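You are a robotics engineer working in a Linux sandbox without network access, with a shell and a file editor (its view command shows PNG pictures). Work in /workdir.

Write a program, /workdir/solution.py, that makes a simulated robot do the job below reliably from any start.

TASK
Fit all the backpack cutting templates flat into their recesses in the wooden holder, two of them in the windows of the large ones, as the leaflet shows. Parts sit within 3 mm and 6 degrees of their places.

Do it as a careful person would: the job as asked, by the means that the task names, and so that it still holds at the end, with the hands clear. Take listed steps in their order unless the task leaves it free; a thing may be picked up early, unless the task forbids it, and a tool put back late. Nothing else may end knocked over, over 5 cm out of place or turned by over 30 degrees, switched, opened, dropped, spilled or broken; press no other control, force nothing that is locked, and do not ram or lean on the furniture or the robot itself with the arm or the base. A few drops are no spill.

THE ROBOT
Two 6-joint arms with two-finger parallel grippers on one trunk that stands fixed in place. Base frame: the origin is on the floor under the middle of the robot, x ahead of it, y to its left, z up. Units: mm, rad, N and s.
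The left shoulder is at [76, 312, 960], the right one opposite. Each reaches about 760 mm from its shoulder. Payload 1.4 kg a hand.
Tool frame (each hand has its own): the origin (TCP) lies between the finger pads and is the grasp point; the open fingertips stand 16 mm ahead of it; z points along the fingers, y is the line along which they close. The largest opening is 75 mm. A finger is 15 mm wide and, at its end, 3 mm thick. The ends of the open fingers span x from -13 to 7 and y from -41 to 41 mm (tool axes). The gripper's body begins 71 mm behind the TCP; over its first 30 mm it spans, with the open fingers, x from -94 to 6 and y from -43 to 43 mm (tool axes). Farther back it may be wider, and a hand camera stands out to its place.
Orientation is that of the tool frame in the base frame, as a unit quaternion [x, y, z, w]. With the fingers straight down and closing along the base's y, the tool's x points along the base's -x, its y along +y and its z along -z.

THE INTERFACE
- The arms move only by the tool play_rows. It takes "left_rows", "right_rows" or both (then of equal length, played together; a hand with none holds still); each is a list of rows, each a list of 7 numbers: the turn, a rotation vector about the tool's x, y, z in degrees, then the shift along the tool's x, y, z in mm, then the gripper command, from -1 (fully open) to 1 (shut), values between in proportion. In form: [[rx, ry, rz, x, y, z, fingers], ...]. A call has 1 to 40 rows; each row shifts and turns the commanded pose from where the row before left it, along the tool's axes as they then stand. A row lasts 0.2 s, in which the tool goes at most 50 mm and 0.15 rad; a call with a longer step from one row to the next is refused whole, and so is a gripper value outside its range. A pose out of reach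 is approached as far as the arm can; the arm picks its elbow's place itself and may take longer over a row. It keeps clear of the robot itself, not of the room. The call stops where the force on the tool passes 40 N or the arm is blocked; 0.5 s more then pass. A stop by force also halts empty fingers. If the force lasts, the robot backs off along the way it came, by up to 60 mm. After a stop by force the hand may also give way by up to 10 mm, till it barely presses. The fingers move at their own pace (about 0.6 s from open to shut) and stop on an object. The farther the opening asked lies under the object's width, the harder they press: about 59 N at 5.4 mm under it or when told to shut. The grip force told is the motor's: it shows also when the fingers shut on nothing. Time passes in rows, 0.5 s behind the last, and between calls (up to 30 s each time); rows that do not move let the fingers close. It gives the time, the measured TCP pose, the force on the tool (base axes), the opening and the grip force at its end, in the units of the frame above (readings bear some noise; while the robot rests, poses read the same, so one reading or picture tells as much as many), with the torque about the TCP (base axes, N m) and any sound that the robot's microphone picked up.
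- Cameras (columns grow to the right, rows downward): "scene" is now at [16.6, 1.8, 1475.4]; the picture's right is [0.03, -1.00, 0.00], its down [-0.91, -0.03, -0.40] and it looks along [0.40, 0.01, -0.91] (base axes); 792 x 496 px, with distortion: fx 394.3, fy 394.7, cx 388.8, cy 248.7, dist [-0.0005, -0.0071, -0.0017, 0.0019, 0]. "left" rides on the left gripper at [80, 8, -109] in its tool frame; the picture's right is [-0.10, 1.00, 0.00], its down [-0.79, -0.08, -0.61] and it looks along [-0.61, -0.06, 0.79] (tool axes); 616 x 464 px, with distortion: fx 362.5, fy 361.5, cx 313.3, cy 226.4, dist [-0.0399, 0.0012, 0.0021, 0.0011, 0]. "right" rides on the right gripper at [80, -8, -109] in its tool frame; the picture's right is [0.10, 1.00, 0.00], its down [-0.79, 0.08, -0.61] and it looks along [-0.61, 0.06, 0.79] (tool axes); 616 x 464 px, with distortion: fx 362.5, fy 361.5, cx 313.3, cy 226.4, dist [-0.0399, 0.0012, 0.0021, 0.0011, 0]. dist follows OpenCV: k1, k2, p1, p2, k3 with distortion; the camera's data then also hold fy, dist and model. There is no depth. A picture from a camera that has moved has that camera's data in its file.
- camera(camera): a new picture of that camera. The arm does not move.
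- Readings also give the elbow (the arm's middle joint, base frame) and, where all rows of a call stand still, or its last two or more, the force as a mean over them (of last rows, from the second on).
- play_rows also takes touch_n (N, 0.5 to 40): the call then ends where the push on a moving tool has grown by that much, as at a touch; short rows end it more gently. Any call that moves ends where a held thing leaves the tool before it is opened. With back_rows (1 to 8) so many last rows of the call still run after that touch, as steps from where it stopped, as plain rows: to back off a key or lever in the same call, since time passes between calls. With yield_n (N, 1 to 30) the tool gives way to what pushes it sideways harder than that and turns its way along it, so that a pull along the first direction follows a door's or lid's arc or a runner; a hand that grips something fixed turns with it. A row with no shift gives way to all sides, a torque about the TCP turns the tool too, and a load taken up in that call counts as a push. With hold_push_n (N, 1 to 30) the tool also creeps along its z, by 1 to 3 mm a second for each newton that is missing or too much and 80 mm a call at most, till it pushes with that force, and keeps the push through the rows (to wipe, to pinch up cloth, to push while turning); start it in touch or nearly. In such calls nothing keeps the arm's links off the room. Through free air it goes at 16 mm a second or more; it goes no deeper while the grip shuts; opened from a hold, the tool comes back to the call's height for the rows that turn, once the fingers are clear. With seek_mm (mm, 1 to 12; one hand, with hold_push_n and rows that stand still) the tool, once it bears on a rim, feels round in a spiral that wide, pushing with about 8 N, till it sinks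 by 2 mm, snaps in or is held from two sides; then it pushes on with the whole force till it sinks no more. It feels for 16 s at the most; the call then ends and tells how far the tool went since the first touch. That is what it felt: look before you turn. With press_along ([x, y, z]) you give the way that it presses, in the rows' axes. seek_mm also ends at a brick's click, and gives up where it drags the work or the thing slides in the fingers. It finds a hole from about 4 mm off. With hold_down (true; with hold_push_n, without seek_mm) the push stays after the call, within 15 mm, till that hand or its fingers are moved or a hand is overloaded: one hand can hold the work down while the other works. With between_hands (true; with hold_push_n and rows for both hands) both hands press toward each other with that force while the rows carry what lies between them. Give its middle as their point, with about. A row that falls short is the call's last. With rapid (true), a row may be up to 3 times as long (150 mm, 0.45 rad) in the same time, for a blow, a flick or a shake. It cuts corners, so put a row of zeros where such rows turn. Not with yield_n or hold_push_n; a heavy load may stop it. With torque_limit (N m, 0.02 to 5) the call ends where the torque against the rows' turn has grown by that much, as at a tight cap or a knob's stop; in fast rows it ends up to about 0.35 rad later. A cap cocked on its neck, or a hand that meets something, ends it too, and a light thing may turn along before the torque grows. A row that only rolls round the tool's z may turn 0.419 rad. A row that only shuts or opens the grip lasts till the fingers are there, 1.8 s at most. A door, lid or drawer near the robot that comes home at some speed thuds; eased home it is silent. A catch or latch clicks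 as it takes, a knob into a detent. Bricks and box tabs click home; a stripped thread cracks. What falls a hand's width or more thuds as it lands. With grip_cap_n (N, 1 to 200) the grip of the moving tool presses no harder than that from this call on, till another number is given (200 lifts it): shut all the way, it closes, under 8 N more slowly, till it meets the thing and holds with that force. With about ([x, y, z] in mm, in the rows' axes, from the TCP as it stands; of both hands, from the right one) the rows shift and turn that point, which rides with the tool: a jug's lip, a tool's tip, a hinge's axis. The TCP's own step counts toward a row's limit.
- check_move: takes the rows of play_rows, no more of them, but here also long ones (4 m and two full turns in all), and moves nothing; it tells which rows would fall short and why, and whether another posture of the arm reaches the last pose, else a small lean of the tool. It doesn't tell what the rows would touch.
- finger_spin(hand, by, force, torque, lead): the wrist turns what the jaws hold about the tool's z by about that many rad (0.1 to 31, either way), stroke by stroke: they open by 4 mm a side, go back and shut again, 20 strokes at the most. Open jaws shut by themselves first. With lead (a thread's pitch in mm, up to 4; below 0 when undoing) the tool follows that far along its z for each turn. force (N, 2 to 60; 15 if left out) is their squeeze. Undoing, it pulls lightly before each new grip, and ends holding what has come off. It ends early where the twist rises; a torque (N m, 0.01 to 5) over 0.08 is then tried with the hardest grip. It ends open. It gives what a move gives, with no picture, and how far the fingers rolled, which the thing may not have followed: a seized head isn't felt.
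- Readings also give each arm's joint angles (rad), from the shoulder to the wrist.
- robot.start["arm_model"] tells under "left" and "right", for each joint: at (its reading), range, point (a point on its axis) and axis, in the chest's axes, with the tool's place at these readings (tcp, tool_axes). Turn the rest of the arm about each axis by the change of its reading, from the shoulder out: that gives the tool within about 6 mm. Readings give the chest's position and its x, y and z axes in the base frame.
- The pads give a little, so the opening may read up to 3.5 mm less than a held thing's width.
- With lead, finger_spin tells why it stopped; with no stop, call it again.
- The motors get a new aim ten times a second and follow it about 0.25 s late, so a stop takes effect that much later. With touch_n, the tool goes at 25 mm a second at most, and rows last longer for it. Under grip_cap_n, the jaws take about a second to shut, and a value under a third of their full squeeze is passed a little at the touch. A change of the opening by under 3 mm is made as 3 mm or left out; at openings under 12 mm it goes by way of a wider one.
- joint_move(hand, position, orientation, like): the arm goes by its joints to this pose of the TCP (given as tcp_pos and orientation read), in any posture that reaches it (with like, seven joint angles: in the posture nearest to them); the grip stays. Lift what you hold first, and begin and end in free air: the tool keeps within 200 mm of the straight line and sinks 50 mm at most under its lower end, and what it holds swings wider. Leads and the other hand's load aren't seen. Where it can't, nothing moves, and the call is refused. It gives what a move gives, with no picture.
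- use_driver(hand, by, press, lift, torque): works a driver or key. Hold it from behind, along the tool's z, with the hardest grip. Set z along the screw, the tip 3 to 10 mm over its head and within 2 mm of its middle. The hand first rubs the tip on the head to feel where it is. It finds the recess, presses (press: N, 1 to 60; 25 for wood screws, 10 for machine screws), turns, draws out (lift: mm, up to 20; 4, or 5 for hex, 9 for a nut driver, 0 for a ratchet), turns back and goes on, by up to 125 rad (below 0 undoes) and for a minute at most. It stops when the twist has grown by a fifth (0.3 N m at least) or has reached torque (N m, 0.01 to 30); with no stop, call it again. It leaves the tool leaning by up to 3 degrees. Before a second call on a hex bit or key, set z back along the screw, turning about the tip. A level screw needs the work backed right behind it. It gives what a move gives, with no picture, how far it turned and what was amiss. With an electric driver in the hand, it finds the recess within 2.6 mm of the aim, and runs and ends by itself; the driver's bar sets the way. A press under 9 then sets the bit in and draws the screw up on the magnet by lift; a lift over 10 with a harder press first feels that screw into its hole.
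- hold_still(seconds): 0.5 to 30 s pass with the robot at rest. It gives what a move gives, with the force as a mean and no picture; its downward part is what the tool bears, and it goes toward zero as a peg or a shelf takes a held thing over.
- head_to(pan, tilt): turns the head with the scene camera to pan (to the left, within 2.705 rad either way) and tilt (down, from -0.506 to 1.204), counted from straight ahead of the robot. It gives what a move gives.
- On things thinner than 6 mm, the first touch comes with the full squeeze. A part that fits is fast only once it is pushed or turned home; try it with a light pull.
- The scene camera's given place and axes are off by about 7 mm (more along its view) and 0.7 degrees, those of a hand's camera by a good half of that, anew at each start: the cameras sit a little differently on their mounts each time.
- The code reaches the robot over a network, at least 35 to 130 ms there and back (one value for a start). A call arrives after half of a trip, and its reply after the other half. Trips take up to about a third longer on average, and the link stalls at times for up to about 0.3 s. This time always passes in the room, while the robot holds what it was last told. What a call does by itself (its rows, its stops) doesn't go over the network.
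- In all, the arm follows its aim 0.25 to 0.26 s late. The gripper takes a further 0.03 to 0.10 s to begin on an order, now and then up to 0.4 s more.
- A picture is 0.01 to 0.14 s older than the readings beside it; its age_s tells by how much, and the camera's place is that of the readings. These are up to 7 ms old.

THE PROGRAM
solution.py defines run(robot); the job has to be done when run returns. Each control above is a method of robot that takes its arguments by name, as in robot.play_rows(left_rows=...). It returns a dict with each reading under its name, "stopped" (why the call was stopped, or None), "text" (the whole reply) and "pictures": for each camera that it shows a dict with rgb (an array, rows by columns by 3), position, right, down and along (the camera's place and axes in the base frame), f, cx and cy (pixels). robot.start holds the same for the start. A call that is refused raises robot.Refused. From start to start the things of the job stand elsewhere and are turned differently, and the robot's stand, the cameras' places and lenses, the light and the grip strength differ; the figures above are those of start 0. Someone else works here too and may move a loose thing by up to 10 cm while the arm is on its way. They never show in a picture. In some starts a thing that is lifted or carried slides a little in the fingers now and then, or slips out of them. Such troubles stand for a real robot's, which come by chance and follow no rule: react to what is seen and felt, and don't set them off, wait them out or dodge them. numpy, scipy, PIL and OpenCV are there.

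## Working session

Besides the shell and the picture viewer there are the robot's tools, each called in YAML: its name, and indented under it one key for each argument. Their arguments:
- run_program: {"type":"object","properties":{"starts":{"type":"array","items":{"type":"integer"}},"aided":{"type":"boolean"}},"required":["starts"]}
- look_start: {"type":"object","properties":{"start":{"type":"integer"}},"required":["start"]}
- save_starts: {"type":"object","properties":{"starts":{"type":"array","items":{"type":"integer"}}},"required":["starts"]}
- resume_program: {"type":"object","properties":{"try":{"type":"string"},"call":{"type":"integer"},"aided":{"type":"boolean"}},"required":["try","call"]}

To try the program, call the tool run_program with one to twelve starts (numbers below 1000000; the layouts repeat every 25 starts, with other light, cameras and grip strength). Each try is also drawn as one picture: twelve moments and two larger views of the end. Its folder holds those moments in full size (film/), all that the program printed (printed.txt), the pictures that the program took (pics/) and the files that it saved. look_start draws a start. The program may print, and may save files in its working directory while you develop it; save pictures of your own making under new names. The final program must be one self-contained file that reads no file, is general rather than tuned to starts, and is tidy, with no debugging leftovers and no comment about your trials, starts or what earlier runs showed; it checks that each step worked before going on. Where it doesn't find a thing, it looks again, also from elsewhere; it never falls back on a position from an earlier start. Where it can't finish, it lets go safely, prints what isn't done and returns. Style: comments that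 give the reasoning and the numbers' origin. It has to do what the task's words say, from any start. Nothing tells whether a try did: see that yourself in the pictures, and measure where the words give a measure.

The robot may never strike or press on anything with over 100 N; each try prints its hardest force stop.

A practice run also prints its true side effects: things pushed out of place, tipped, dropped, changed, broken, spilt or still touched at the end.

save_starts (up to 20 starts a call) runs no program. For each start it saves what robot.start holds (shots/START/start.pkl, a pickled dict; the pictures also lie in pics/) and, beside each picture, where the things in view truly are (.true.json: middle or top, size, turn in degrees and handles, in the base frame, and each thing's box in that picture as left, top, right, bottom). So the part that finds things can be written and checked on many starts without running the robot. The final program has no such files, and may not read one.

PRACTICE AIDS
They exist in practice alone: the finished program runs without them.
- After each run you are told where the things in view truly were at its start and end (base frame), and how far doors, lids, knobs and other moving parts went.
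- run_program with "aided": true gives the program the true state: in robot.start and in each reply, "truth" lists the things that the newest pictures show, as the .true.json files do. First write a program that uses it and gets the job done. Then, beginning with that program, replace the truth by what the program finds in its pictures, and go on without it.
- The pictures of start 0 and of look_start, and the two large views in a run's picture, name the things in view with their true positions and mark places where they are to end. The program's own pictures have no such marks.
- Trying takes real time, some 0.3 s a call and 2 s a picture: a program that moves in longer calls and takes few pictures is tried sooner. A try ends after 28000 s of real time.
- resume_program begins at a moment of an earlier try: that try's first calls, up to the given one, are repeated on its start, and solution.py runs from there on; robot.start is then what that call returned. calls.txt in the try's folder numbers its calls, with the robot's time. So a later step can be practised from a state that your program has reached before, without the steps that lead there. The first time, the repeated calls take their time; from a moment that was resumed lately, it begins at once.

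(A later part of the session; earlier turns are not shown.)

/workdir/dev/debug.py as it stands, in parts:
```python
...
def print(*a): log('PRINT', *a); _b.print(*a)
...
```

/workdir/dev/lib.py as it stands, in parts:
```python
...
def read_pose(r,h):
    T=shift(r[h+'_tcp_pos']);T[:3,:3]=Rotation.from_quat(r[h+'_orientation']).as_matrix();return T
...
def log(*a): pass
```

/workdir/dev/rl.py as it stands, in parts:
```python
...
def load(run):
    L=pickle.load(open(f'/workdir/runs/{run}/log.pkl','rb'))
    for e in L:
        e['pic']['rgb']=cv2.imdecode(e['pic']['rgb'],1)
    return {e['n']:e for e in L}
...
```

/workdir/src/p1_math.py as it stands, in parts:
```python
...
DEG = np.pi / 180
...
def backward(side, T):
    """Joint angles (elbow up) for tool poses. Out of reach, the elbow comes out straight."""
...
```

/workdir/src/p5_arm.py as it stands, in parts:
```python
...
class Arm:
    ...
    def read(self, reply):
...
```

View /workdir/v/c1.png

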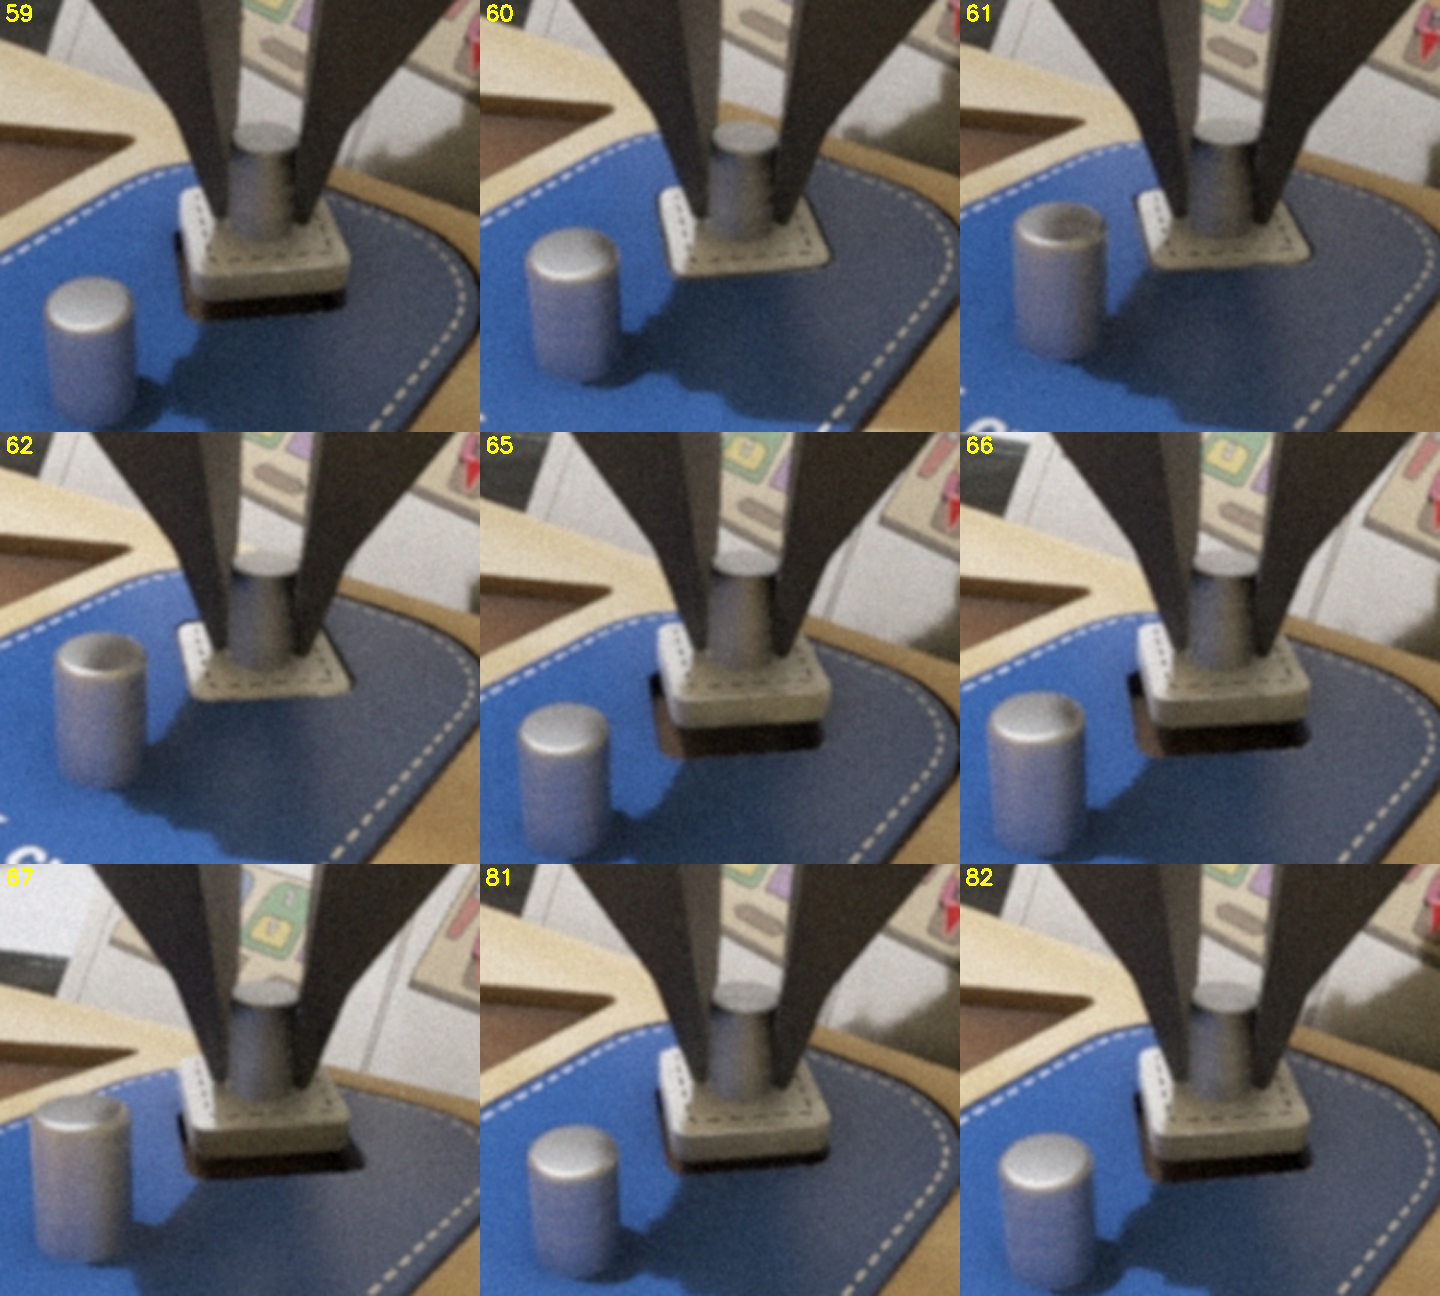

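```bash
cd /workdir; ls dev; for r in 009_start0 009_start4 010_start15 011_start15; do echo == $r; ls runs/$r; wc -l runs/$r/solution.py; tail -n 45 runs/$r/solution.py | cut -c1-200; done | head -220
```

```text
c1.py
crop.py
data.py
debug.py
dump.py
e2.py
e3.py
f.py
g.py
hb.py
k.py
kin0.py
lib.py
mont.py
quiet.py
rl.py
s.py
t1.py
t10.py
t11.py
t12.py
t13.py
t14.py
t15.py
t2.py
t3.py
t4.py
t5.py
t6.py
t7.py
t8.py
t9.py
u1.py
u2.py
u3.py
u4.py
u5.py
u6.py
u7.py
w1.py
w10.py
w11.py
w2.py
w3.py
w4.py
w5.py
w6.py
w7.py
w8.py
w9.py
x1.py
x2.py
x3.py
xb.py
y1.py
y2.py
y3.py
y4.py
y5.py
== 009_start0
calls.txt
film
film.png
log.pkl
pics
printed.txt
solution.py
159 runs/009_start0/solution.py
def backward(side, T):
    """Joint angles (elbow up) for tool poses, and how far in rad they are from any limit."""
    flange = T @ rot(1, np.pi)
    wrist = flange[..., :3, 3] - flange[..., :3, :3] @ WRIST_TO_TCP - shoulder(side)
    azimuth = np.arctan2(wrist[..., 1], wrist[..., 0])
    R = rot(2, -azimuth) @ flange
    pitch = np.arctan2(R[..., 0, 2], R[..., 2, 2])
    swing = -np.arcsin(np.clip(R[..., 1, 2], -1, 1))
    roll = np.arctan2(R[..., 1, 0], R[..., 1, 1])
    out = norm(wrist[..., :2]) - 20 + WRIST_DROP * np.sin(pitch)
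    up = wrist[..., 2] + WRIST_DROP * np.cos(pitch)
    fore = norm(FOREARM)
    bend = np.arccos(np.clip((out ** 2 + up ** 2 - UPPER_ARM ** 2 - fore ** 2) / (2 * UPPER_ARM * fore), -1, 1))
    lift = np.arctan2(out, up) - np.arctan2(fore * np.sin(bend), UPPER_ARM + fore * np.cos(bend))
    elbow = bend + np.arctan2(FOREARM[2], FOREARM[0])
    q = np.stack([-side * azimuth, lift, elbow, pitch + np.pi - lift - elbow,
                  side * swing + np.pi / 2, side * roll], -1)
    # A bend under 0.25 rad counts as stretched: there the elbow no longer changes the reach.
    return q, np.minimum(np.minimum(q - JOINT_LOW, JOINT_HIGH - q).min(-1), (bend - 0.25) / 2)

import pickle,time
def read_pose(r,h):
    T=shift(r[h+'_tcp_pos']);T[:3,:3]=Rotation.from_quat(r[h+'_orientation']).as_matrix();return T
def run(robot):
    log=[];t0=time.time()
    S={'left':1,'right':-1};cmd={};q0={}
    for h,s in S.items():
        T=shift(470 if s>0 else 380,s*(150 if s>0 else 330),900)@rot(2,-s*.3)@rot(1,np.pi);q0[h]=backward(s,T)[0]
        robot.joint_move(hand=h,position=T[:3,3].tolist(),orientation=Rotation.from_matrix(T[:3,:3]).as_quat().tolist());cmd[h]=T
    def play(dqs,tag):
        rows={}
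        for h,s in S.items():
            rows[h+'_rows']=[]
            for dq in dqs:
                T=forward(s,q0[h]+dq);e=to_six(inv(cmd[h])@T);cmd[h]=T;rows[h+'_rows'].append([*(e[3:]/DEG).tolist(),*e[:3].tolist(),-1])
        r=robot.play_rows(**rows);log.append((tag,dqs[-1].copy(),{k:v for k,v in r.items() if k!='pictures'}))
    c=np.zeros(6);sg=np.array([1,1,-1,1,1,1])
    for d,n in((1,12),(-1,24),(1,24)):
        for i in range(n): c=c+d*.15*DEG*sg;play([c],'stair')
    D=np.array([.3,.85,.85,.5,.55,.6])*DEG
    for name,seq in (('d1',[1.5,1.5,-1.2,-1.2,.9,.9,-.6,-.6,0]),('d2',[2,-1.8,1.6,-1.4,1.2,-1,.8,-.6,0]),('d3',[1.3,1.3,1.3,-1,-1,-1,0])):
        for i in range(14):
            c=RNG.uniform(-1,1,6)*DEG;play([c+a*D*sg for a in seq],name)
    for i in range(5): play([c]*5,'wait')
    pickle.dump((q0,log),open('log.pkl','wb'));print('real',time.time()-t0,time.time())
== 009_start4
calls.txt
film
film.png
log.pkl
pics
printed.txt
solution.py
159 runs/009_start4/solution.py
def backward(side, T):
    """Joint angles (elbow up) for tool poses, and how far in rad they are from any limit."""
    flange = T @ rot(1, np.pi)
    wrist = flange[..., :3, 3] - flange[..., :3, :3] @ WRIST_TO_TCP - shoulder(side)
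    azimuth = np.arctan2(wrist[..., 1], wrist[..., 0])
    R = rot(2, -azimuth) @ flange
    pitch = np.arctan2(R[..., 0, 2], R[..., 2, 2])
    swing = -np.arcsin(np.clip(R[..., 1, 2], -1, 1))
    roll = np.arctan2(R[..., 1, 0], R[..., 1, 1])
    out = norm(wrist[..., :2]) - 20 + WRIST_DROP * np.sin(pitch)
    up = wrist[..., 2] + WRIST_DROP * np.cos(pitch)
    fore = norm(FOREARM)
    bend = np.arccos(np.clip((out ** 2 + up ** 2 - UPPER_ARM ** 2 - fore ** 2) / (2 * UPPER_ARM * fore), -1, 1))
    lift = np.arctan2(out, up) - np.arctan2(fore * np.sin(bend), UPPER_ARM + fore * np.cos(bend))
    elbow = bend + np.arctan2(FOREARM[2], FOREARM[0])
    q = np.stack([-side * azimuth, lift, elbow, pitch + np.pi - lift - elbow,
                  side * swing + np.pi / 2, side * roll], -1)
    # A bend under 0.25 rad counts as stretched: there the elbow no longer changes the reach.
    return q, np.minimum(np.minimum(q - JOINT_LOW, JOINT_HIGH - q).min(-1), (bend - 0.25) / 2)

import pickle,time
def read_pose(r,h):
    T=shift(r[h+'_tcp_pos']);T[:3,:3]=Rotation.from_quat(r[h+'_orientation']).as_matrix();return T
def run(robot):
    log=[];t0=time.time()
    S={'left':1,'right':-1};cmd={};q0={}
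    for h,s in S.items():
        T=shift(470 if s>0 else 380,s*(150 if s>0 else 330),900)@rot(2,-s*.3)@rot(1,np.pi);q0[h]=backward(s,T)[0]
        robot.joint_move(hand=h,position=T[:3,3].tolist(),orientation=Rotation.from_matrix(T[:3,:3]).as_quat().tolist());cmd[h]=T
    def play(dqs,tag):
        rows={}
        for h,s in S.items():
            rows[h+'_rows']=[]
            for dq in dqs:
                T=forward(s,q0[h]+dq);e=to_six(inv(cmd[h])@T);cmd[h]=T;rows[h+'_rows'].append([*(e[3:]/DEG).tolist(),*e[:3].tolist(),-1])
        r=robot.play_rows(**rows);log.append((tag,dqs[-1].copy(),{k:v for k,v in r.items() if k!='pictures'}))
    c=np.zeros(6);sg=np.array([1,1,-1,1,1,1])
    for d,n in((1,12),(-1,24),(1,24)):
        for i in range(n): c=c+d*.15*DEG*sg;play([c],'stair')
    D=np.array([.3,.85,.85,.5,.55,.6])*DEG
    for name,seq in (('d1',[1.5,1.5,-1.2,-1.2,.9,.9,-.6,-.6,0]),('d2',[2,-1.8,1.6,-1.4,1.2,-1,.8,-.6,0]),('d3',[1.3,1.3,1.3,-1,-1,-1,0])):
        for i in range(14):
            c=RNG.uniform(-1,1,6)*DEG;play([c+a*D*sg for a in seq],name)
    for i in range(5): play([c]*5,'wait')
    pickle.dump((q0,log),open('log.pkl','wb'));print('real',time.time()-t0,time.time())
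== 010_start15
calls.txt
film
film.png
log.pkl
pics
printed.txt
solution.py
861 runs/010_start15/solution.py
    def pick(s,a,t):
        (c,G,goal,_),room=s.plan(a,t)
        if c>1e8: return
        a.aperture=36;a.travel(s.room,a.joints_for(shift(0,0,35)@t.pose@G)[0]);s.see(a,t,'hover')
        a.glide(shift(0,0,18)@t.pose@G);print('  glide',sixd(inv(shift(0,0,18)@t.pose@G)@a.tool))
        a.aperture=28;a.glide(t.pose@G);print('  glide',sixd(inv(t.pose@G)@a.tool));a.settle(t.pose@G,1.5);print('  settled',sixd(inv(t.pose@G)@a.tool))
        s.see(a,t,'down',1.5,1,20);print('  seen',sixd(inv(t.pose@G)@a.tool))
        a.grip(0,grip_cap_n=s.cap);print('  grip',a.opening,a.reply[a.name+'_gripper_force'],a.reply['time_s'])
        a.held=t;a.in_hand=inv(a.tool)@t.pose
        a.glide(shift(0,0,35)@a.tool);t.pose=a.tool@a.in_hand;s.see(a,t,'lifted',1.5,1,20);a.in_hand=inv(a.tool)@t.pose;print('  in hand',sixd(G@a.in_hand),a.opening)
        return goal,room
    def both(s,a,t,goal,tag):
        v=a.hide_hand(a.look());T0=inv(a.mount)@a.in_hand
        T,sc,_=v.best_fit(T0@to_pose(RNG.normal(size=(12,6))*spread(.7,1)),t.edges,firm(spread(2,3)),T0)
        print('  held',round(sc,2),sixd(inv(T0)@T));a.in_hand=a.mount@T;v.hide(carry(T,t.points));s.locate(a,v);t.pose=v.pose@T
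        print('  ',tag,'off',sixd(inv(goal)@t.pose),a.force);s.note(tag,a,v,T=T,name=t.name);return v.pose@inv(a.mount)
    def place(s,a,t,goal,room):
        a.travel(room,a.joints_for(shift(0,0,30)@goal@inv(a.in_hand))[0])
        W=s.both(a,t,goal,'over')
        for i in range(2):
            tg=a.tool@inv(W)@shift(0,0,9)@goal@inv(a.in_hand);a.glide(tg);print('  glide',sixd(inv(tg)@a.tool));a.settle(tg,.7);print('  settled',sixd(inv(tg)@a.tool))
            W=s.both(a,t,goal,'low')
        tg=a.tool@inv(W)@shift(0,0,4)@goal@inv(a.in_hand);a.glide(tg,4,False);W=s.both(a,t,goal,'touch')
        if (inv(goal)@t.pose)[2,3]>3:
            d=a.reading[:3,:3].T@a.tool[:3,:3]@W[:3,:3].T@[0,0,-1]
            st=a.play([a.aim]*2,hold_push_n=8,seek_mm=3,press_along=(W[:3,:3].T@[0,0,-1]).tolist());print('  seek',st,a.reply['text'][:400].split('left_tcp')[0],a.reply['text'].split('head pan')[1]);a
            s.both(a,t,goal,'sought')
        else:
            tg=a.tool@inv(W)@shift(0,0,-1)@goal@inv(a.in_hand);a.glide(tg,4,False);W=s.both(a,t,goal,'in')
        a.grip(28);a.held=None;a.glide(shift(0,0,35)@a.tool,learn=False);a.jump(a.aim)
        v=a.hide_hand(a.look());s.locate(a,v);T0=inv(v.pose)@t.pose
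        T,sc,_=v.best_fit(T0@to_pose(RNG.normal(size=(30,6))*spread(1.5,1)),t.edges,firm(spread(5,5)),T0);t.pose=v.pose@T;print('  END',t.name,round(sc,2),sixd(inv(goal)@t.pose),a.reply['time_s']);s.n
        s.room=Room(s.H,s.board,s.TS)
def run(robot):
    s=Exp(robot);s.cap=25;t0=time.time()
    try:
        s.start()
        for a,names in((s.arms[1],(0,3,7)),(s.arms[0],(1,6,10))):
            s.calib(a)
            for i in names:
                r=s.pick(a,s.TS[i])
                if r: s.place(a,s.TS[i],*r)
            a.aperture=75;a.travel(s.room,s.park(a))
    finally:
        pickle.dump(s.log,open('log.pkl','wb'));print('real',time.time()-t0)
== 011_start15
calls.txt
film
film.png
log.pkl
pics
printed.txt
solution.py
861 runs/011_start15/solution.py
    def pick(s,a,t):
        (c,G,goal,_),room=s.plan(a,t)
        if c>1e8: return
        a.aperture=36;a.travel(s.room,a.joints_for(shift(0,0,35)@t.pose@G)[0]);s.see(a,t,'hover')
        a.glide(shift(0,0,18)@t.pose@G);print('  glide',sixd(inv(shift(0,0,18)@t.pose@G)@a.tool))
        a.aperture=28;a.glide(t.pose@G);print('  glide',sixd(inv(t.pose@G)@a.tool));a.settle(t.pose@G,1.5);print('  settled',sixd(inv(t.pose@G)@a.tool))
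        s.see(a,t,'down',1.5,1,20);print('  seen',sixd(inv(t.pose@G)@a.tool))
        a.grip(0,grip_cap_n=s.cap);print('  grip',a.opening,a.reply[a.name+'_gripper_force'],a.reply['time_s'])
        a.held=t;a.in_hand=inv(a.tool)@t.pose
        a.glide(shift(0,0,35)@a.tool);t.pose=a.tool@a.in_hand;s.see(a,t,'lifted',1.5,1,20);a.in_hand=inv(a.tool)@t.pose;print('  in hand',sixd(G@a.in_hand),a.opening)
        return goal,room
    def both(s,a,t,goal,tag):
        v=a.hide_hand(a.look());T0=inv(a.mount)@a.in_hand
        T,sc,_=v.best_fit(T0@to_pose(RNG.normal(size=(12,6))*spread(.7,1)),t.edges,firm(spread(2,3)),T0)
        print('  held',round(sc,2),sixd(inv(T0)@T));a.in_hand=a.mount@T;v.hide(carry(T,t.points));s.locate(a,v);t.pose=v.pose@T
        print('  ',tag,'off',sixd(inv(goal)@t.pose),a.force);s.note(tag,a,v,T=T,name=t.name);return v.pose@inv(a.mount)
    def place(s,a,t,goal,room):
        a.travel(room,a.joints_for(shift(0,0,30)@goal@inv(a.in_hand))[0])
        W=s.both(a,t,goal,'over')
        for i in range(2):
            tg=a.tool@inv(W)@shift(0,0,9)@goal@inv(a.in_hand);a.glide(tg);print('  glide',sixd(inv(tg)@a.tool));a.settle(tg,.7);print('  settled',sixd(inv(tg)@a.tool))
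            W=s.both(a,t,goal,'low')
        tg=a.tool@inv(W)@shift(0,0,4)@goal@inv(a.in_hand);a.glide(tg,4,False);W=s.both(a,t,goal,'touch')
        if (inv(goal)@t.pose)[2,3]>3:
            d=a.reading[:3,:3].T@a.tool[:3,:3]@W[:3,:3].T@[0,0,-1]
            st=a.play([a.aim]*2,hold_push_n=8,seek_mm=3,press_along=(W[:3,:3].T@[0,0,-1]).tolist());print('  seek',st,a.reply['text'][:400].split('left_tcp')[0],a.reply['text'].split('head pan')[1]);a
            s.both(a,t,goal,'sought')
        else:
            tg=a.tool@inv(W)@shift(0,0,-1)@goal@inv(a.in_hand);a.glide(tg,4,False);W=s.both(a,t,goal,'in')
        a.grip(28);a.held=None;a.glide(shift(0,0,35)@a.tool,learn=False);a.jump(a.aim)
        v=a.hide_hand(a.look());s.locate(a,v);T0=inv(v.pose)@t.pose
        T,sc,_=v.best_fit(T0@to_pose(RNG.normal(size=(30,6))*spread(1.5,1)),t.edges,firm(spread(5,5)),T0);t.pose=v.pose@T;print('  END',t.name,round(sc,2),sixd(inv(goal)@t.pose),a.reply['time_s']);s.n
        s.room=Room(s.H,s.board,s.TS)
def run(robot):
    s=Exp(robot);s.cap=25;t0=time.time()
    try:
        s.start()
        for a,names in((s.arms[1],(0,3,7)),(s.arms[0],(1,6,10))):
            s.calib(a)
            for i in names:
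                r=s.pick(a,s.TS[i])
                if r: s.place(a,s.TS[i],*r)
            a.aperture=75;a.travel(s.room,s.park(a))
    finally:
        pickle.dump(s.log,open('log.pkl','wb'));print('real',time.time()-t0)
```

```bash
cd /workdir; export OMP_NUM_THREADS=1 OPENBLAS_NUM_THREADS=1; python -c "import matplotlib; print(matplotlib.__version__)"; cat > dev/j1.py <<'E'
exec(open('/workdir/dev/lib.py').read())
for run in ('009_start4','009_start0'):
  q0,L=pickle.load(open(f'/workdir/runs/{run}/log.pkl','rb'))
  for h,s in (('left',1),):
    print(run,h)
    for tag,dq,r in L[:64]+L[-8:]:
        q=backward(s,read_pose(r,h)); j=np.delete(r[h+'_joint angles'],2)
        print(tag,np.round(dq[0]/DEG,2),np.round((j-q0[h]-dq)/DEG,2),np.round((j-q0[h])/DEG,2))
E
python dev/j1.py
```

```text
009_start4 left
stair 0.15 [ 0.13 -0.7   0.4  -0.51 -0.37 -0.21] [ 0.28 -0.55  0.25 -0.36 -0.22 -0.06]
stair 0.3 [ 0.1  -0.85  0.55 -0.66 -0.52 -0.36] [ 0.4  -0.55  0.25 -0.36 -0.22 -0.06]
stair 0.45 [ 0.   -0.48  0.18 -0.24 -0.32 -0.17] [ 0.45 -0.03 -0.27  0.21  0.13  0.28]
stair 0.6 [-0.15 -0.63  0.33 -0.39 -0.47 -0.32] [ 0.45 -0.03 -0.27  0.21  0.13  0.28]
stair 0.75 [-0.18 -0.67  0.48 -0.42 -0.34 -0.41] [ 0.57  0.08 -0.27  0.33  0.41  0.34]
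stair 0.9 [-0.33 -0.93  0.63 -0.69 -0.37 -0.56] [ 0.57 -0.03 -0.27  0.21  0.53  0.34]
stair 1.05 [-0.2  -0.17 -0.31  0.25 -0.35 -0.48] [ 0.85  0.88 -1.36  1.3   0.7   0.57]
stair 1.2 [-0.35 -0.32 -0.27  0.04 -0.5  -0.63] [ 0.85  0.88 -1.47  1.24  0.7   0.57]
stair 1.35 [-0.27 -0.47 -0.12 -0.11 -0.36 -0.5 ] [ 1.08  0.88 -1.47  1.24  0.99  0.85]
stair 1.5 [-0.3  -0.62  0.03 -0.26 -0.4  -0.36] [ 1.2   0.88 -1.47  1.24  1.1   1.14]
stair 1.65 [-0.28 -0.19 -0.34  0.28 -0.38 -0.39] [ 1.37  1.46 -1.99  1.93  1.27  1.26]
stair 1.8 [-0.32 -0.46 -0.19  0.02 -0.53 -0.43] [ 1.48  1.34 -1.99  1.82  1.27  1.37]
stair 1.65 [-0.17 -0.19 -0.34  0.28 -0.38 -0.28] [ 1.48  1.46 -1.99  1.93  1.27  1.37]
stair 1.5 [-0.02 -0.04 -0.49  0.43 -0.23 -0.13] [ 1.48  1.46 -1.99  1.93  1.27  1.37]
stair 1.35 [ 0.02 -0.01  0.05  0.07 -0.14 -0.09] [ 1.37  1.34 -1.3   1.42  1.21  1.26]
stair 1.2 [-0.    0.14 -0.1   0.22  0.01  0.06] [ 1.2   1.34 -1.3   1.42  1.21  1.26]
stair 1.05 [0.15 0.41 0.09 0.08 0.05 0.21] [ 1.2   1.46 -0.96  1.13  1.1   1.26]
stair 0.9 [ 0.3   0.44 -0.06  0.23  0.2   0.36] [ 1.2   1.34 -0.96  1.13  1.1   1.26]
stair 0.75 [ 0.33  0.71 -0.21  0.38  0.35  0.39] [ 1.08  1.46 -0.96  1.13  1.1   1.14]
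stair 0.6 [ 0.08  0.74 -0.36  0.41  0.1   0.37] [ 0.68  1.34 -0.96  1.01  0.7   0.97]
stair 0.45 [ 0.23  0.89 -0.51  0.56  0.25  0.52] [ 0.68  1.34 -0.96  1.01  0.7   0.97]
stair 0.3 [ 0.15  0.76 -0.2   0.14  0.23  0.55] [ 0.45  1.06 -0.5   0.44  0.53  0.85]
stair 0.15 [ 0.3   0.91 -0.23  0.29  0.38  0.7 ] [ 0.45  1.06 -0.38  0.44  0.53  0.85]
stair -0.0 [ 0.28  1.06 -0.5   0.5   0.53  0.68] [ 0.28  1.06 -0.5   0.5   0.53  0.68]
stair -0.15 [ 0.2   0.92 -0.25  0.19  0.33  0.32] [ 0.05  0.77 -0.1   0.04  0.18  0.17]
stair -0.3 [ 0.35  1.07 -0.4   0.34  0.48  0.35] [ 0.05  0.77 -0.1   0.04  0.18  0.05]
stair -0.45 [ 0.22  0.82 -0.2   0.15  0.46  0.39] [-0.23  0.37  0.25 -0.3   0.01 -0.06]
stair -0.6 [ 0.37  0.97 -0.3   0.3   0.61  0.54] [-0.23  0.37  0.3  -0.3   0.01 -0.06]
stair -0.75 [ 0.34  0.83 -0.1   0.16  0.48  0.63] [-0.41  0.08  0.65 -0.59 -0.27 -0.12]
stair -0.9 [ 0.49  1.04 -0.25  0.31  0.63  0.78] [-0.41  0.14  0.65 -0.59 -0.27 -0.12]
stair -1.05 [ 0.3   0.79 -0.23  0.29  0.43  0.41] [-0.75 -0.26  0.82 -0.76 -0.62 -0.64]
stair -1.2 [ 0.39  1.05 -0.38  0.44  0.58  0.34] [-0.81 -0.15  0.82 -0.76 -0.62 -0.86]
stair -1.35 [ 0.31  0.92 -0.25  0.3   0.44  0.43] [-1.04 -0.43  1.1  -1.05 -0.91 -0.92]
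stair -1.5 [ 0.46  0.95 -0.4   0.45  0.59  0.58] [-1.04 -0.55  1.1  -1.05 -0.91 -0.92]
stair -1.65 [0.21 0.7  0.09 0.2  0.46 0.5 ] [-1.44 -0.95  1.74 -1.45 -1.19 -1.15]
stair -1.8 [ 0.36  0.85 -0.18  0.41  0.61  0.53] [-1.44 -0.95  1.62 -1.39 -1.19 -1.27]
stair -1.65 [ 0.21  0.7  -0.03  0.26  0.46  0.38] [-1.44 -0.95  1.62 -1.39 -1.19 -1.27]
stair -1.5 [ 0.06  0.38  0.69 -0.35  0.31  0.23] [-1.44 -1.12  2.19 -1.85 -1.19 -1.27]
stair -1.35 [ 0.03  0.29  0.84 -0.44  0.16  0.2 ] [-1.32 -1.06  2.19 -1.79 -1.19 -1.15]
stair -1.2 [-0.01  0.14  0.71 -0.36  0.12  0.05] [-1.21 -1.06  1.91 -1.56 -1.08 -1.15]
stair -1.05 [-0.16 -0.01  0.86 -0.51 -0.03 -0.1 ] [-1.21 -1.06  1.91 -1.56 -1.08 -1.15]
stair -0.9 [-0.25 -0.16  1.01 -0.66 -0.18 -0.25] [-1.15 -1.06  1.91 -1.56 -1.08 -1.15]
stair -0.75 [-0.29 -0.31  0.58 -0.3  -0.16 -0.4 ] [-1.04 -1.06  1.33 -1.05 -0.91 -1.15]
stair -0.6 [-0.44 -0.46  0.73 -0.39 -0.31 -0.55] [-1.04 -1.06  1.33 -0.99 -0.91 -1.15]
stair -0.45 [-0.3  -0.61  0.94 -0.6  -0.46 -0.47] [-0.75 -1.06  1.39 -1.05 -0.91 -0.92]
stair -0.3 [-0.45 -0.76  0.92 -0.46 -0.61 -0.56] [-0.75 -1.06  1.22 -0.76 -0.91 -0.86]
stair -0.15 [-0.2  -0.91  0.9  -0.44 -0.24 -0.49] [-0.35 -1.06  1.05 -0.59 -0.39 -0.64]
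stair -0.0 [-0.23 -1.06  1.05 -0.59 -0.39 -0.52] [-0.23 -1.06  1.05 -0.59 -0.39 -0.52]
stair 0.15 [-0.27 -1.1   1.2  -0.63 -0.54 -0.27] [-0.12 -0.95  1.05 -0.48 -0.39 -0.12]
stair 0.3 [-0.13 -0.96  1.   -0.6  -0.29 -0.25] [ 0.17 -0.66  0.7  -0.3   0.01  0.05]
stair 0.45 [-0.28 -1.11  1.15 -0.75 -0.44 -0.4 ] [ 0.17 -0.66  0.7  -0.3   0.01  0.05]
stair 0.6 [-0.2  -1.15  1.3  -0.79 -0.3  -0.43] [ 0.4  -0.55  0.7  -0.19  0.3   0.17]
stair 0.75 [-0.35 -1.3   1.45 -0.94 -0.34 -0.58] [ 0.4  -0.55  0.7  -0.19  0.41  0.17]
stair 0.9 [-0.22 -0.53  0.11 -0.17 -0.32 -0.62] [ 0.68  0.37 -0.79  0.73  0.58  0.28]
stair 1.05 [-0.25 -0.28 -0.42  0.19 -0.47 -0.6 ] [ 0.8   0.77 -1.47  1.24  0.58  0.45]
stair 1.2 [-0.35 -0.43 -0.1  -0.19 -0.62 -0.75] [ 0.85  0.77 -1.3   1.01  0.58  0.45]
stair 1.35 [-0.27 -0.58  0.05 -0.22 -0.36 -0.21] [ 1.08  0.77 -1.3   1.13  0.99  1.14]
stair 1.5 [-0.3  -0.73  0.2  -0.37 -0.51 -0.36] [ 1.2   0.77 -1.3   1.13  0.99  1.14]
stair 1.65 [-0.28 -0.31 -0.45  0.28 -0.44 -0.51] [ 1.37  1.34 -2.1   1.93  1.21  1.14]
stair 1.8 [-0.32 -0.46 -0.3   0.13 -0.59 -0.43] [ 1.48  1.34 -2.1   1.93  1.21  1.37]
d1 0.02 [ 0.03 -0.13  0.61 -0.28 -0.01 -0.08] [ 0.05  0.77 -0.1   0.61 -0.39 -0.23]
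d1 0.66 [-0.2  -0.08  0.6  -0.22  0.08 -0.14] [ 0.45 -0.26  0.7  -1.16  0.58 -0.06]
d1 -0.34 [-0.01 -0.04 -0.11  0.19  0.06  0.07] [-0.35  0.54 -0.5   0.1  -0.68 -0.12]
d1 -0.59 [ 0.19  0.21  0.6  -0.15  0.04  0.12] [-0.41 -0.26  1.1  -0.59  0.01  1.08]
d3 0.91 [ 0.06  1.15 -1.3   0.73 -0.06 -0.08] [ 0.97  1.74 -0.96  1.42  0.81 -1.04]
d3 -0.76 [ 0.24  0.76 -0.26  0.3  -0.02  0.01] [-0.52  0.48 -1.07  0.5  -0.5  -0.46]
d3 -0.42 [ 0.19  0.48  0.16  0.03 -0.09 -0.1 ] [-0.23 -0.32  0.65  0.33  0.13 -1.04]
wait -0.42 [ 0.07  0.37  0.16  0.03 -0.09 -0.22] [-0.35 -0.43  0.65  0.33  0.13 -1.15]
wait -0.42 [ 0.07  0.37  0.16  0.03 -0.09 -0.22] [-0.35 -0.43  0.65  0.33  0.13 -1.15]
wait -0.42 [ 0.07  0.37  0.16  0.03 -0.09 -0.22] [-0.35 -0.43  0.65  0.33  0.13 -1.15]
wait -0.42 [ 0.07  0.37  0.16  0.03 -0.09 -0.22] [-0.35 -0.43  0.65  0.33  0.13 -1.15]
wait -0.42 [ 0.07  0.37  0.16  0.03 -0.09 -0.22] [-0.35 -0.43  0.65  0.33  0.13 -1.15]
009_start0 left
stair 0.15 [ 0.13 -1.1   0.97 -0.8  -0.37 -0.27] [ 0.28 -0.95  0.82 -0.65 -0.22 -0.12]
stair 0.3 [-0.02 -0.33 -0.08  0.2  -0.29 -0.25] [ 0.28 -0.03 -0.38  0.5   0.01  0.05]
stair 0.45 [-0.05 -0.48  0.07 -0.01 -0.44 -0.28] [ 0.4  -0.03 -0.38  0.44  0.01  0.17]
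stair 0.6 [-0.2  -0.63  0.22 -0.16 -0.59 -0.32] [ 0.4  -0.03 -0.38  0.44  0.01  0.28]
stair 0.75 [-0.3  -0.61  0.25 -0.02 -0.45 -0.47] [ 0.45  0.14 -0.5   0.73  0.3   0.28]
stair 0.9 [-0.45 -0.76  0.34 -0.17 -0.6  -0.62] [ 0.45  0.14 -0.56  0.73  0.3   0.28]
stair 1.05 [-0.25 -0.51  0.09  0.08 -0.47 -0.31] [ 0.8   0.54 -0.96  1.13  0.58  0.74]
stair 1.2 [-0.4  -0.66  0.24 -0.19 -0.62 -0.35] [ 0.8   0.54 -0.96  1.01  0.58  0.85]
stair 1.35 [-0.38 -0.58  0.05  0.07 -0.54 -0.5 ] [ 0.97  0.77 -1.3   1.42  0.81  0.85]
stair 1.5 [-0.42 -0.73  0.2  -0.2  -0.69 -0.42] [ 1.08  0.77 -1.3   1.3   0.81  1.08]
stair 1.65 [-0.39 -0.48 -0.05  0.17 -0.66 -0.57] [ 1.26  1.17 -1.7   1.82  0.99  1.08]
stair 1.8 [-0.43 -0.63  0.1   0.02 -0.81 -0.66] [ 1.37  1.17 -1.7   1.82  0.99  1.14]
stair 1.65 [-0.28 -0.48 -0.05  0.05 -0.66 -0.51] [ 1.37  1.17 -1.7   1.7   0.99  1.14]
stair 1.5 [-0.13 -0.33 -0.26  0.43 -0.51 -0.36] [ 1.37  1.17 -1.76  1.93  0.99  1.14]
stair 1.35 [ 0.02 -0.01 -0.64  0.58 -0.36 -0.21] [ 1.37  1.34 -1.99  1.93  0.99  1.14]
stair 1.2 [-0.    0.14 -0.79  0.5  -0.21 -0.06] [ 1.2   1.34 -1.99  1.7   0.99  1.14]
stair 1.05 [ 0.03  0.18 -0.82  0.48 -0.06  0.09] [ 1.08  1.23 -1.87  1.53  0.99  1.14]
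stair 0.9 [ 0.18  0.44 -0.97  0.74  0.09  0.24] [ 1.08  1.34 -1.87  1.64  0.99  1.14]
stair 0.75 [ 0.33  0.59 -1.12  0.89  0.24  0.33] [ 1.08  1.34 -1.87  1.64  0.99  1.08]
stair 0.6 [ 0.25  0.74 -1.27  0.93  0.21  0.48] [ 0.85  1.34 -1.87  1.53  0.81  1.08]
stair 0.45 [ 0.35  0.61  0.07 -0.01  0.36  0.52] [ 0.8   1.06 -0.38  0.44  0.81  0.97]
stair 0.3 [ 0.38  0.87 -0.08  0.2   0.51  0.67] [ 0.68  1.17 -0.38  0.5   0.81  0.97]
stair 0.15 [ 0.25  1.02 -0.35  0.46  0.38  0.19] [ 0.4   1.17 -0.5   0.61  0.53  0.34]
stair -0.0 [ 0.17  0.65  0.25 -0.07  0.3   0.28] [ 0.17  0.65  0.25 -0.07  0.3   0.28]
stair -0.15 [ 0.2   0.8  -0.02  0.08  0.45  0.32] [ 0.05  0.65  0.13 -0.07  0.3   0.17]
stair -0.3 [ 0.35  0.95 -0.17  0.23  0.6   0.47] [ 0.05  0.65  0.13 -0.07  0.3   0.17]
stair -0.45 [ 0.33  0.7   0.2  -0.14  0.63  0.62] [-0.12  0.25  0.65 -0.59  0.18  0.17]
stair -0.6 [0.48 0.97 0.05 0.12 0.78 0.65] [-0.12  0.37  0.65 -0.48  0.18  0.05]
stair -0.75 [ 0.34  0.89 -0.1   0.16  0.48  0.4 ] [-0.41  0.14  0.65 -0.59 -0.27 -0.35]
stair -0.9 [ 0.38  0.98 -0.08  0.25  0.63  0.38] [-0.52  0.08  0.82 -0.65 -0.27 -0.52]
stair -1.05 [ 0.3   0.73  0.28 -0.34  0.66  0.53] [-0.75 -0.32  1.33 -1.39 -0.39 -0.52]
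stair -1.2 [ 0.28  0.88  0.13 -0.08  0.52  0.68] [-0.92 -0.32  1.33 -1.28 -0.68 -0.52]
stair -1.35 [ 0.31  1.03 -0.02  0.19  0.67  0.6 ] [-1.04 -0.32  1.33 -1.16 -0.68 -0.75]
stair -1.5 [ 0.35  0.55  0.24 -0.18  0.71  0.23] [-1.15 -0.95  1.74 -1.68 -0.79 -1.27]
stair -1.65 [ 0.33  0.7   0.14 -0.03  0.46  0.38] [-1.32 -0.95  1.79 -1.68 -1.19 -1.27]
stair -1.8 [ 0.36  0.85 -0.06  0.24  0.61  0.36] [-1.44 -0.95  1.74 -1.56 -1.19 -1.44]
stair -1.65 [ 0.21  0.7   0.14 -0.03  0.46  0.33] [-1.44 -0.95  1.79 -1.68 -1.19 -1.32]
stair -1.5 [ 0.06  0.44  0.41 -0.18  0.42  0.18] [-1.44 -1.06  1.91 -1.68 -1.08 -1.32]
stair -1.35 [ 0.03  0.29  0.56 -0.44  0.27  0.03] [-1.32 -1.06  1.91 -1.79 -1.08 -1.32]
stair -1.2 [-0.01  0.14  0.71 -0.48  0.12 -0.12] [-1.21 -1.06  1.91 -1.68 -1.08 -1.32]
stair -1.05 [-0.1  -0.01  0.86 -0.63 -0.03 -0.27] [-1.15 -1.06  1.91 -1.68 -1.08 -1.32]
stair -0.9 [-0.25 -0.16  0.49 -0.26 -0.18 -0.42] [-1.15 -1.06  1.39 -1.16 -1.08 -1.32]
stair -0.75 [-0.4  -0.31  0.64 -0.3  -0.33 -0.57] [-1.15 -1.06  1.39 -1.05 -1.08 -1.32]
stair -0.6 [-0.21 -0.46  0.62 -0.28 -0.31 -0.55] [-0.81 -1.06  1.22 -0.88 -0.91 -1.15]
stair -0.45 [-0.36 -0.61  0.77 -0.43 -0.46 -0.7 ] [-0.81 -1.06  1.22 -0.88 -0.91 -1.15]
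stair -0.3 [-0.22 -0.76  0.92 -0.58 -0.61 -0.22] [-0.52 -1.06  1.22 -0.88 -0.91 -0.52]
stair -0.15 [-0.2  -0.91  1.07 -0.73 -0.24 -0.31] [-0.35 -1.06  1.22 -0.88 -0.39 -0.46]
stair -0.0 [-0.23 -0.95  1.05 -0.48 -0.39 -0.46] [-0.23 -0.95  1.05 -0.48 -0.39 -0.46]
stair 0.15 [-0.27 -0.99  0.97 -0.63 -0.54 -0.5 ] [-0.12 -0.84  0.82 -0.48 -0.39 -0.35]
stair 0.3 [-0.25 -0.62  0.32 -0.09 -0.4  -0.65] [ 0.05 -0.32  0.02  0.21 -0.1  -0.35]
stair 0.45 [-0.4  -0.77  0.35 -0.24 -0.55 -0.68] [ 0.05 -0.32 -0.1   0.21 -0.1  -0.23]
stair 0.6 [-0.2  -0.92  0.62 -0.39 -0.42 -0.26] [ 0.4  -0.32  0.02  0.21  0.18  0.34]
stair 0.75 [-0.3  -1.01  0.77 -0.54 -0.57 -0.3 ] [ 0.45 -0.26  0.02  0.21  0.18  0.45]
stair 0.9 [-0.33 -0.82  0.52 -0.4  -0.37 -0.45] [ 0.57  0.08 -0.38  0.5   0.53  0.45]
stair 1.05 [-0.37 -0.91  0.67 -0.55 -0.52 -0.48] [ 0.68  0.14 -0.38  0.5   0.53  0.57]
stair 1.2 [-0.23 -0.95  0.7  -0.36 -0.39 -0.52] [ 0.97  0.25 -0.5   0.84  0.81  0.68]
stair 1.35 [-0.27 -1.1   0.85 -0.62 -0.54 -0.61] [ 1.08  0.25 -0.5   0.73  0.81  0.74]
stair 1.5 [-0.3  -0.85  0.6  -0.37 -0.51 -0.24] [ 1.2   0.65 -0.9   1.13  0.99  1.26]
stair 1.65 [-0.39 -0.59  0.35 -0.01 -0.44 -0.39] [ 1.26  1.06 -1.3   1.64  1.21  1.26]
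stair 1.8 [-0.32 -0.86  0.5  -0.38 -0.59 -0.43] [ 1.48  0.94 -1.3   1.42  1.21  1.37]
d1 0.02 [-0.03 -0.02  0.33 -0.05  0.16  0.03] [-0.    0.88 -0.38  0.84 -0.22 -0.12]
d1 0.66 [-0.09  0.15 -0.2   0.07  0.02 -0.02] [ 0.57 -0.03 -0.1  -0.88  0.53  0.05]
d1 -0.34 [ 0.11 -0.09  0.52 -0.21  0.11  0.13] [-0.23  0.48  0.13 -0.3  -0.62 -0.06]
d1 -0.59 [ 0.19  0.16 -0.2  -0.04  0.04 -0.11] [-0.41 -0.32  0.3  -0.48  0.01  0.85]
d3 0.91 [ 0.06  0.75 -0.33  0.32 -0.29 -0.31] [ 0.97  1.34  0.02  1.01  0.58 -1.27]
d3 -0.76 [ 0.24  0.65 -0.26  0.01  0.2   0.01] [-0.52  0.37 -1.07  0.21 -0.27 -0.46]
d3 -0.42 [ 0.07  0.48 -0.35  0.14 -0.03 -0.1 ] [-0.35 -0.32  0.13  0.44  0.18 -1.04]
wait -0.42 [ 0.07  0.48 -0.35  0.14 -0.03 -0.1 ] [-0.35 -0.32  0.13  0.44  0.18 -1.04]
wait -0.42 [ 0.07  0.48 -0.35  0.14 -0.03 -0.1 ] [-0.35 -0.32  0.13  0.44  0.18 -1.04]
wait -0.42 [ 0.07  0.48 -0.35  0.14 -0.03 -0.1 ] [-0.35 -0.32  0.13  0.44  0.18 -1.04]
wait -0.42 [ 0.07  0.48 -0.35  0.14 -0.03 -0.1 ] [-0.35 -0.32  0.13  0.44  0.18 -1.04]
wait -0.42 [ 0.07  0.48 -0.35  0.14 -0.03 -0.1 ] [-0.35 -0.32  0.13  0.44  0.18 -1.04]Traceback (most recent call last):
  File "<string>", line 1, in <module>
    import matplotlib; print(matplotlib.__version__)
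    ^^^^^^^^^^^^^^^^^
ModuleNotFoundError: No module named 'matplotlib'
```

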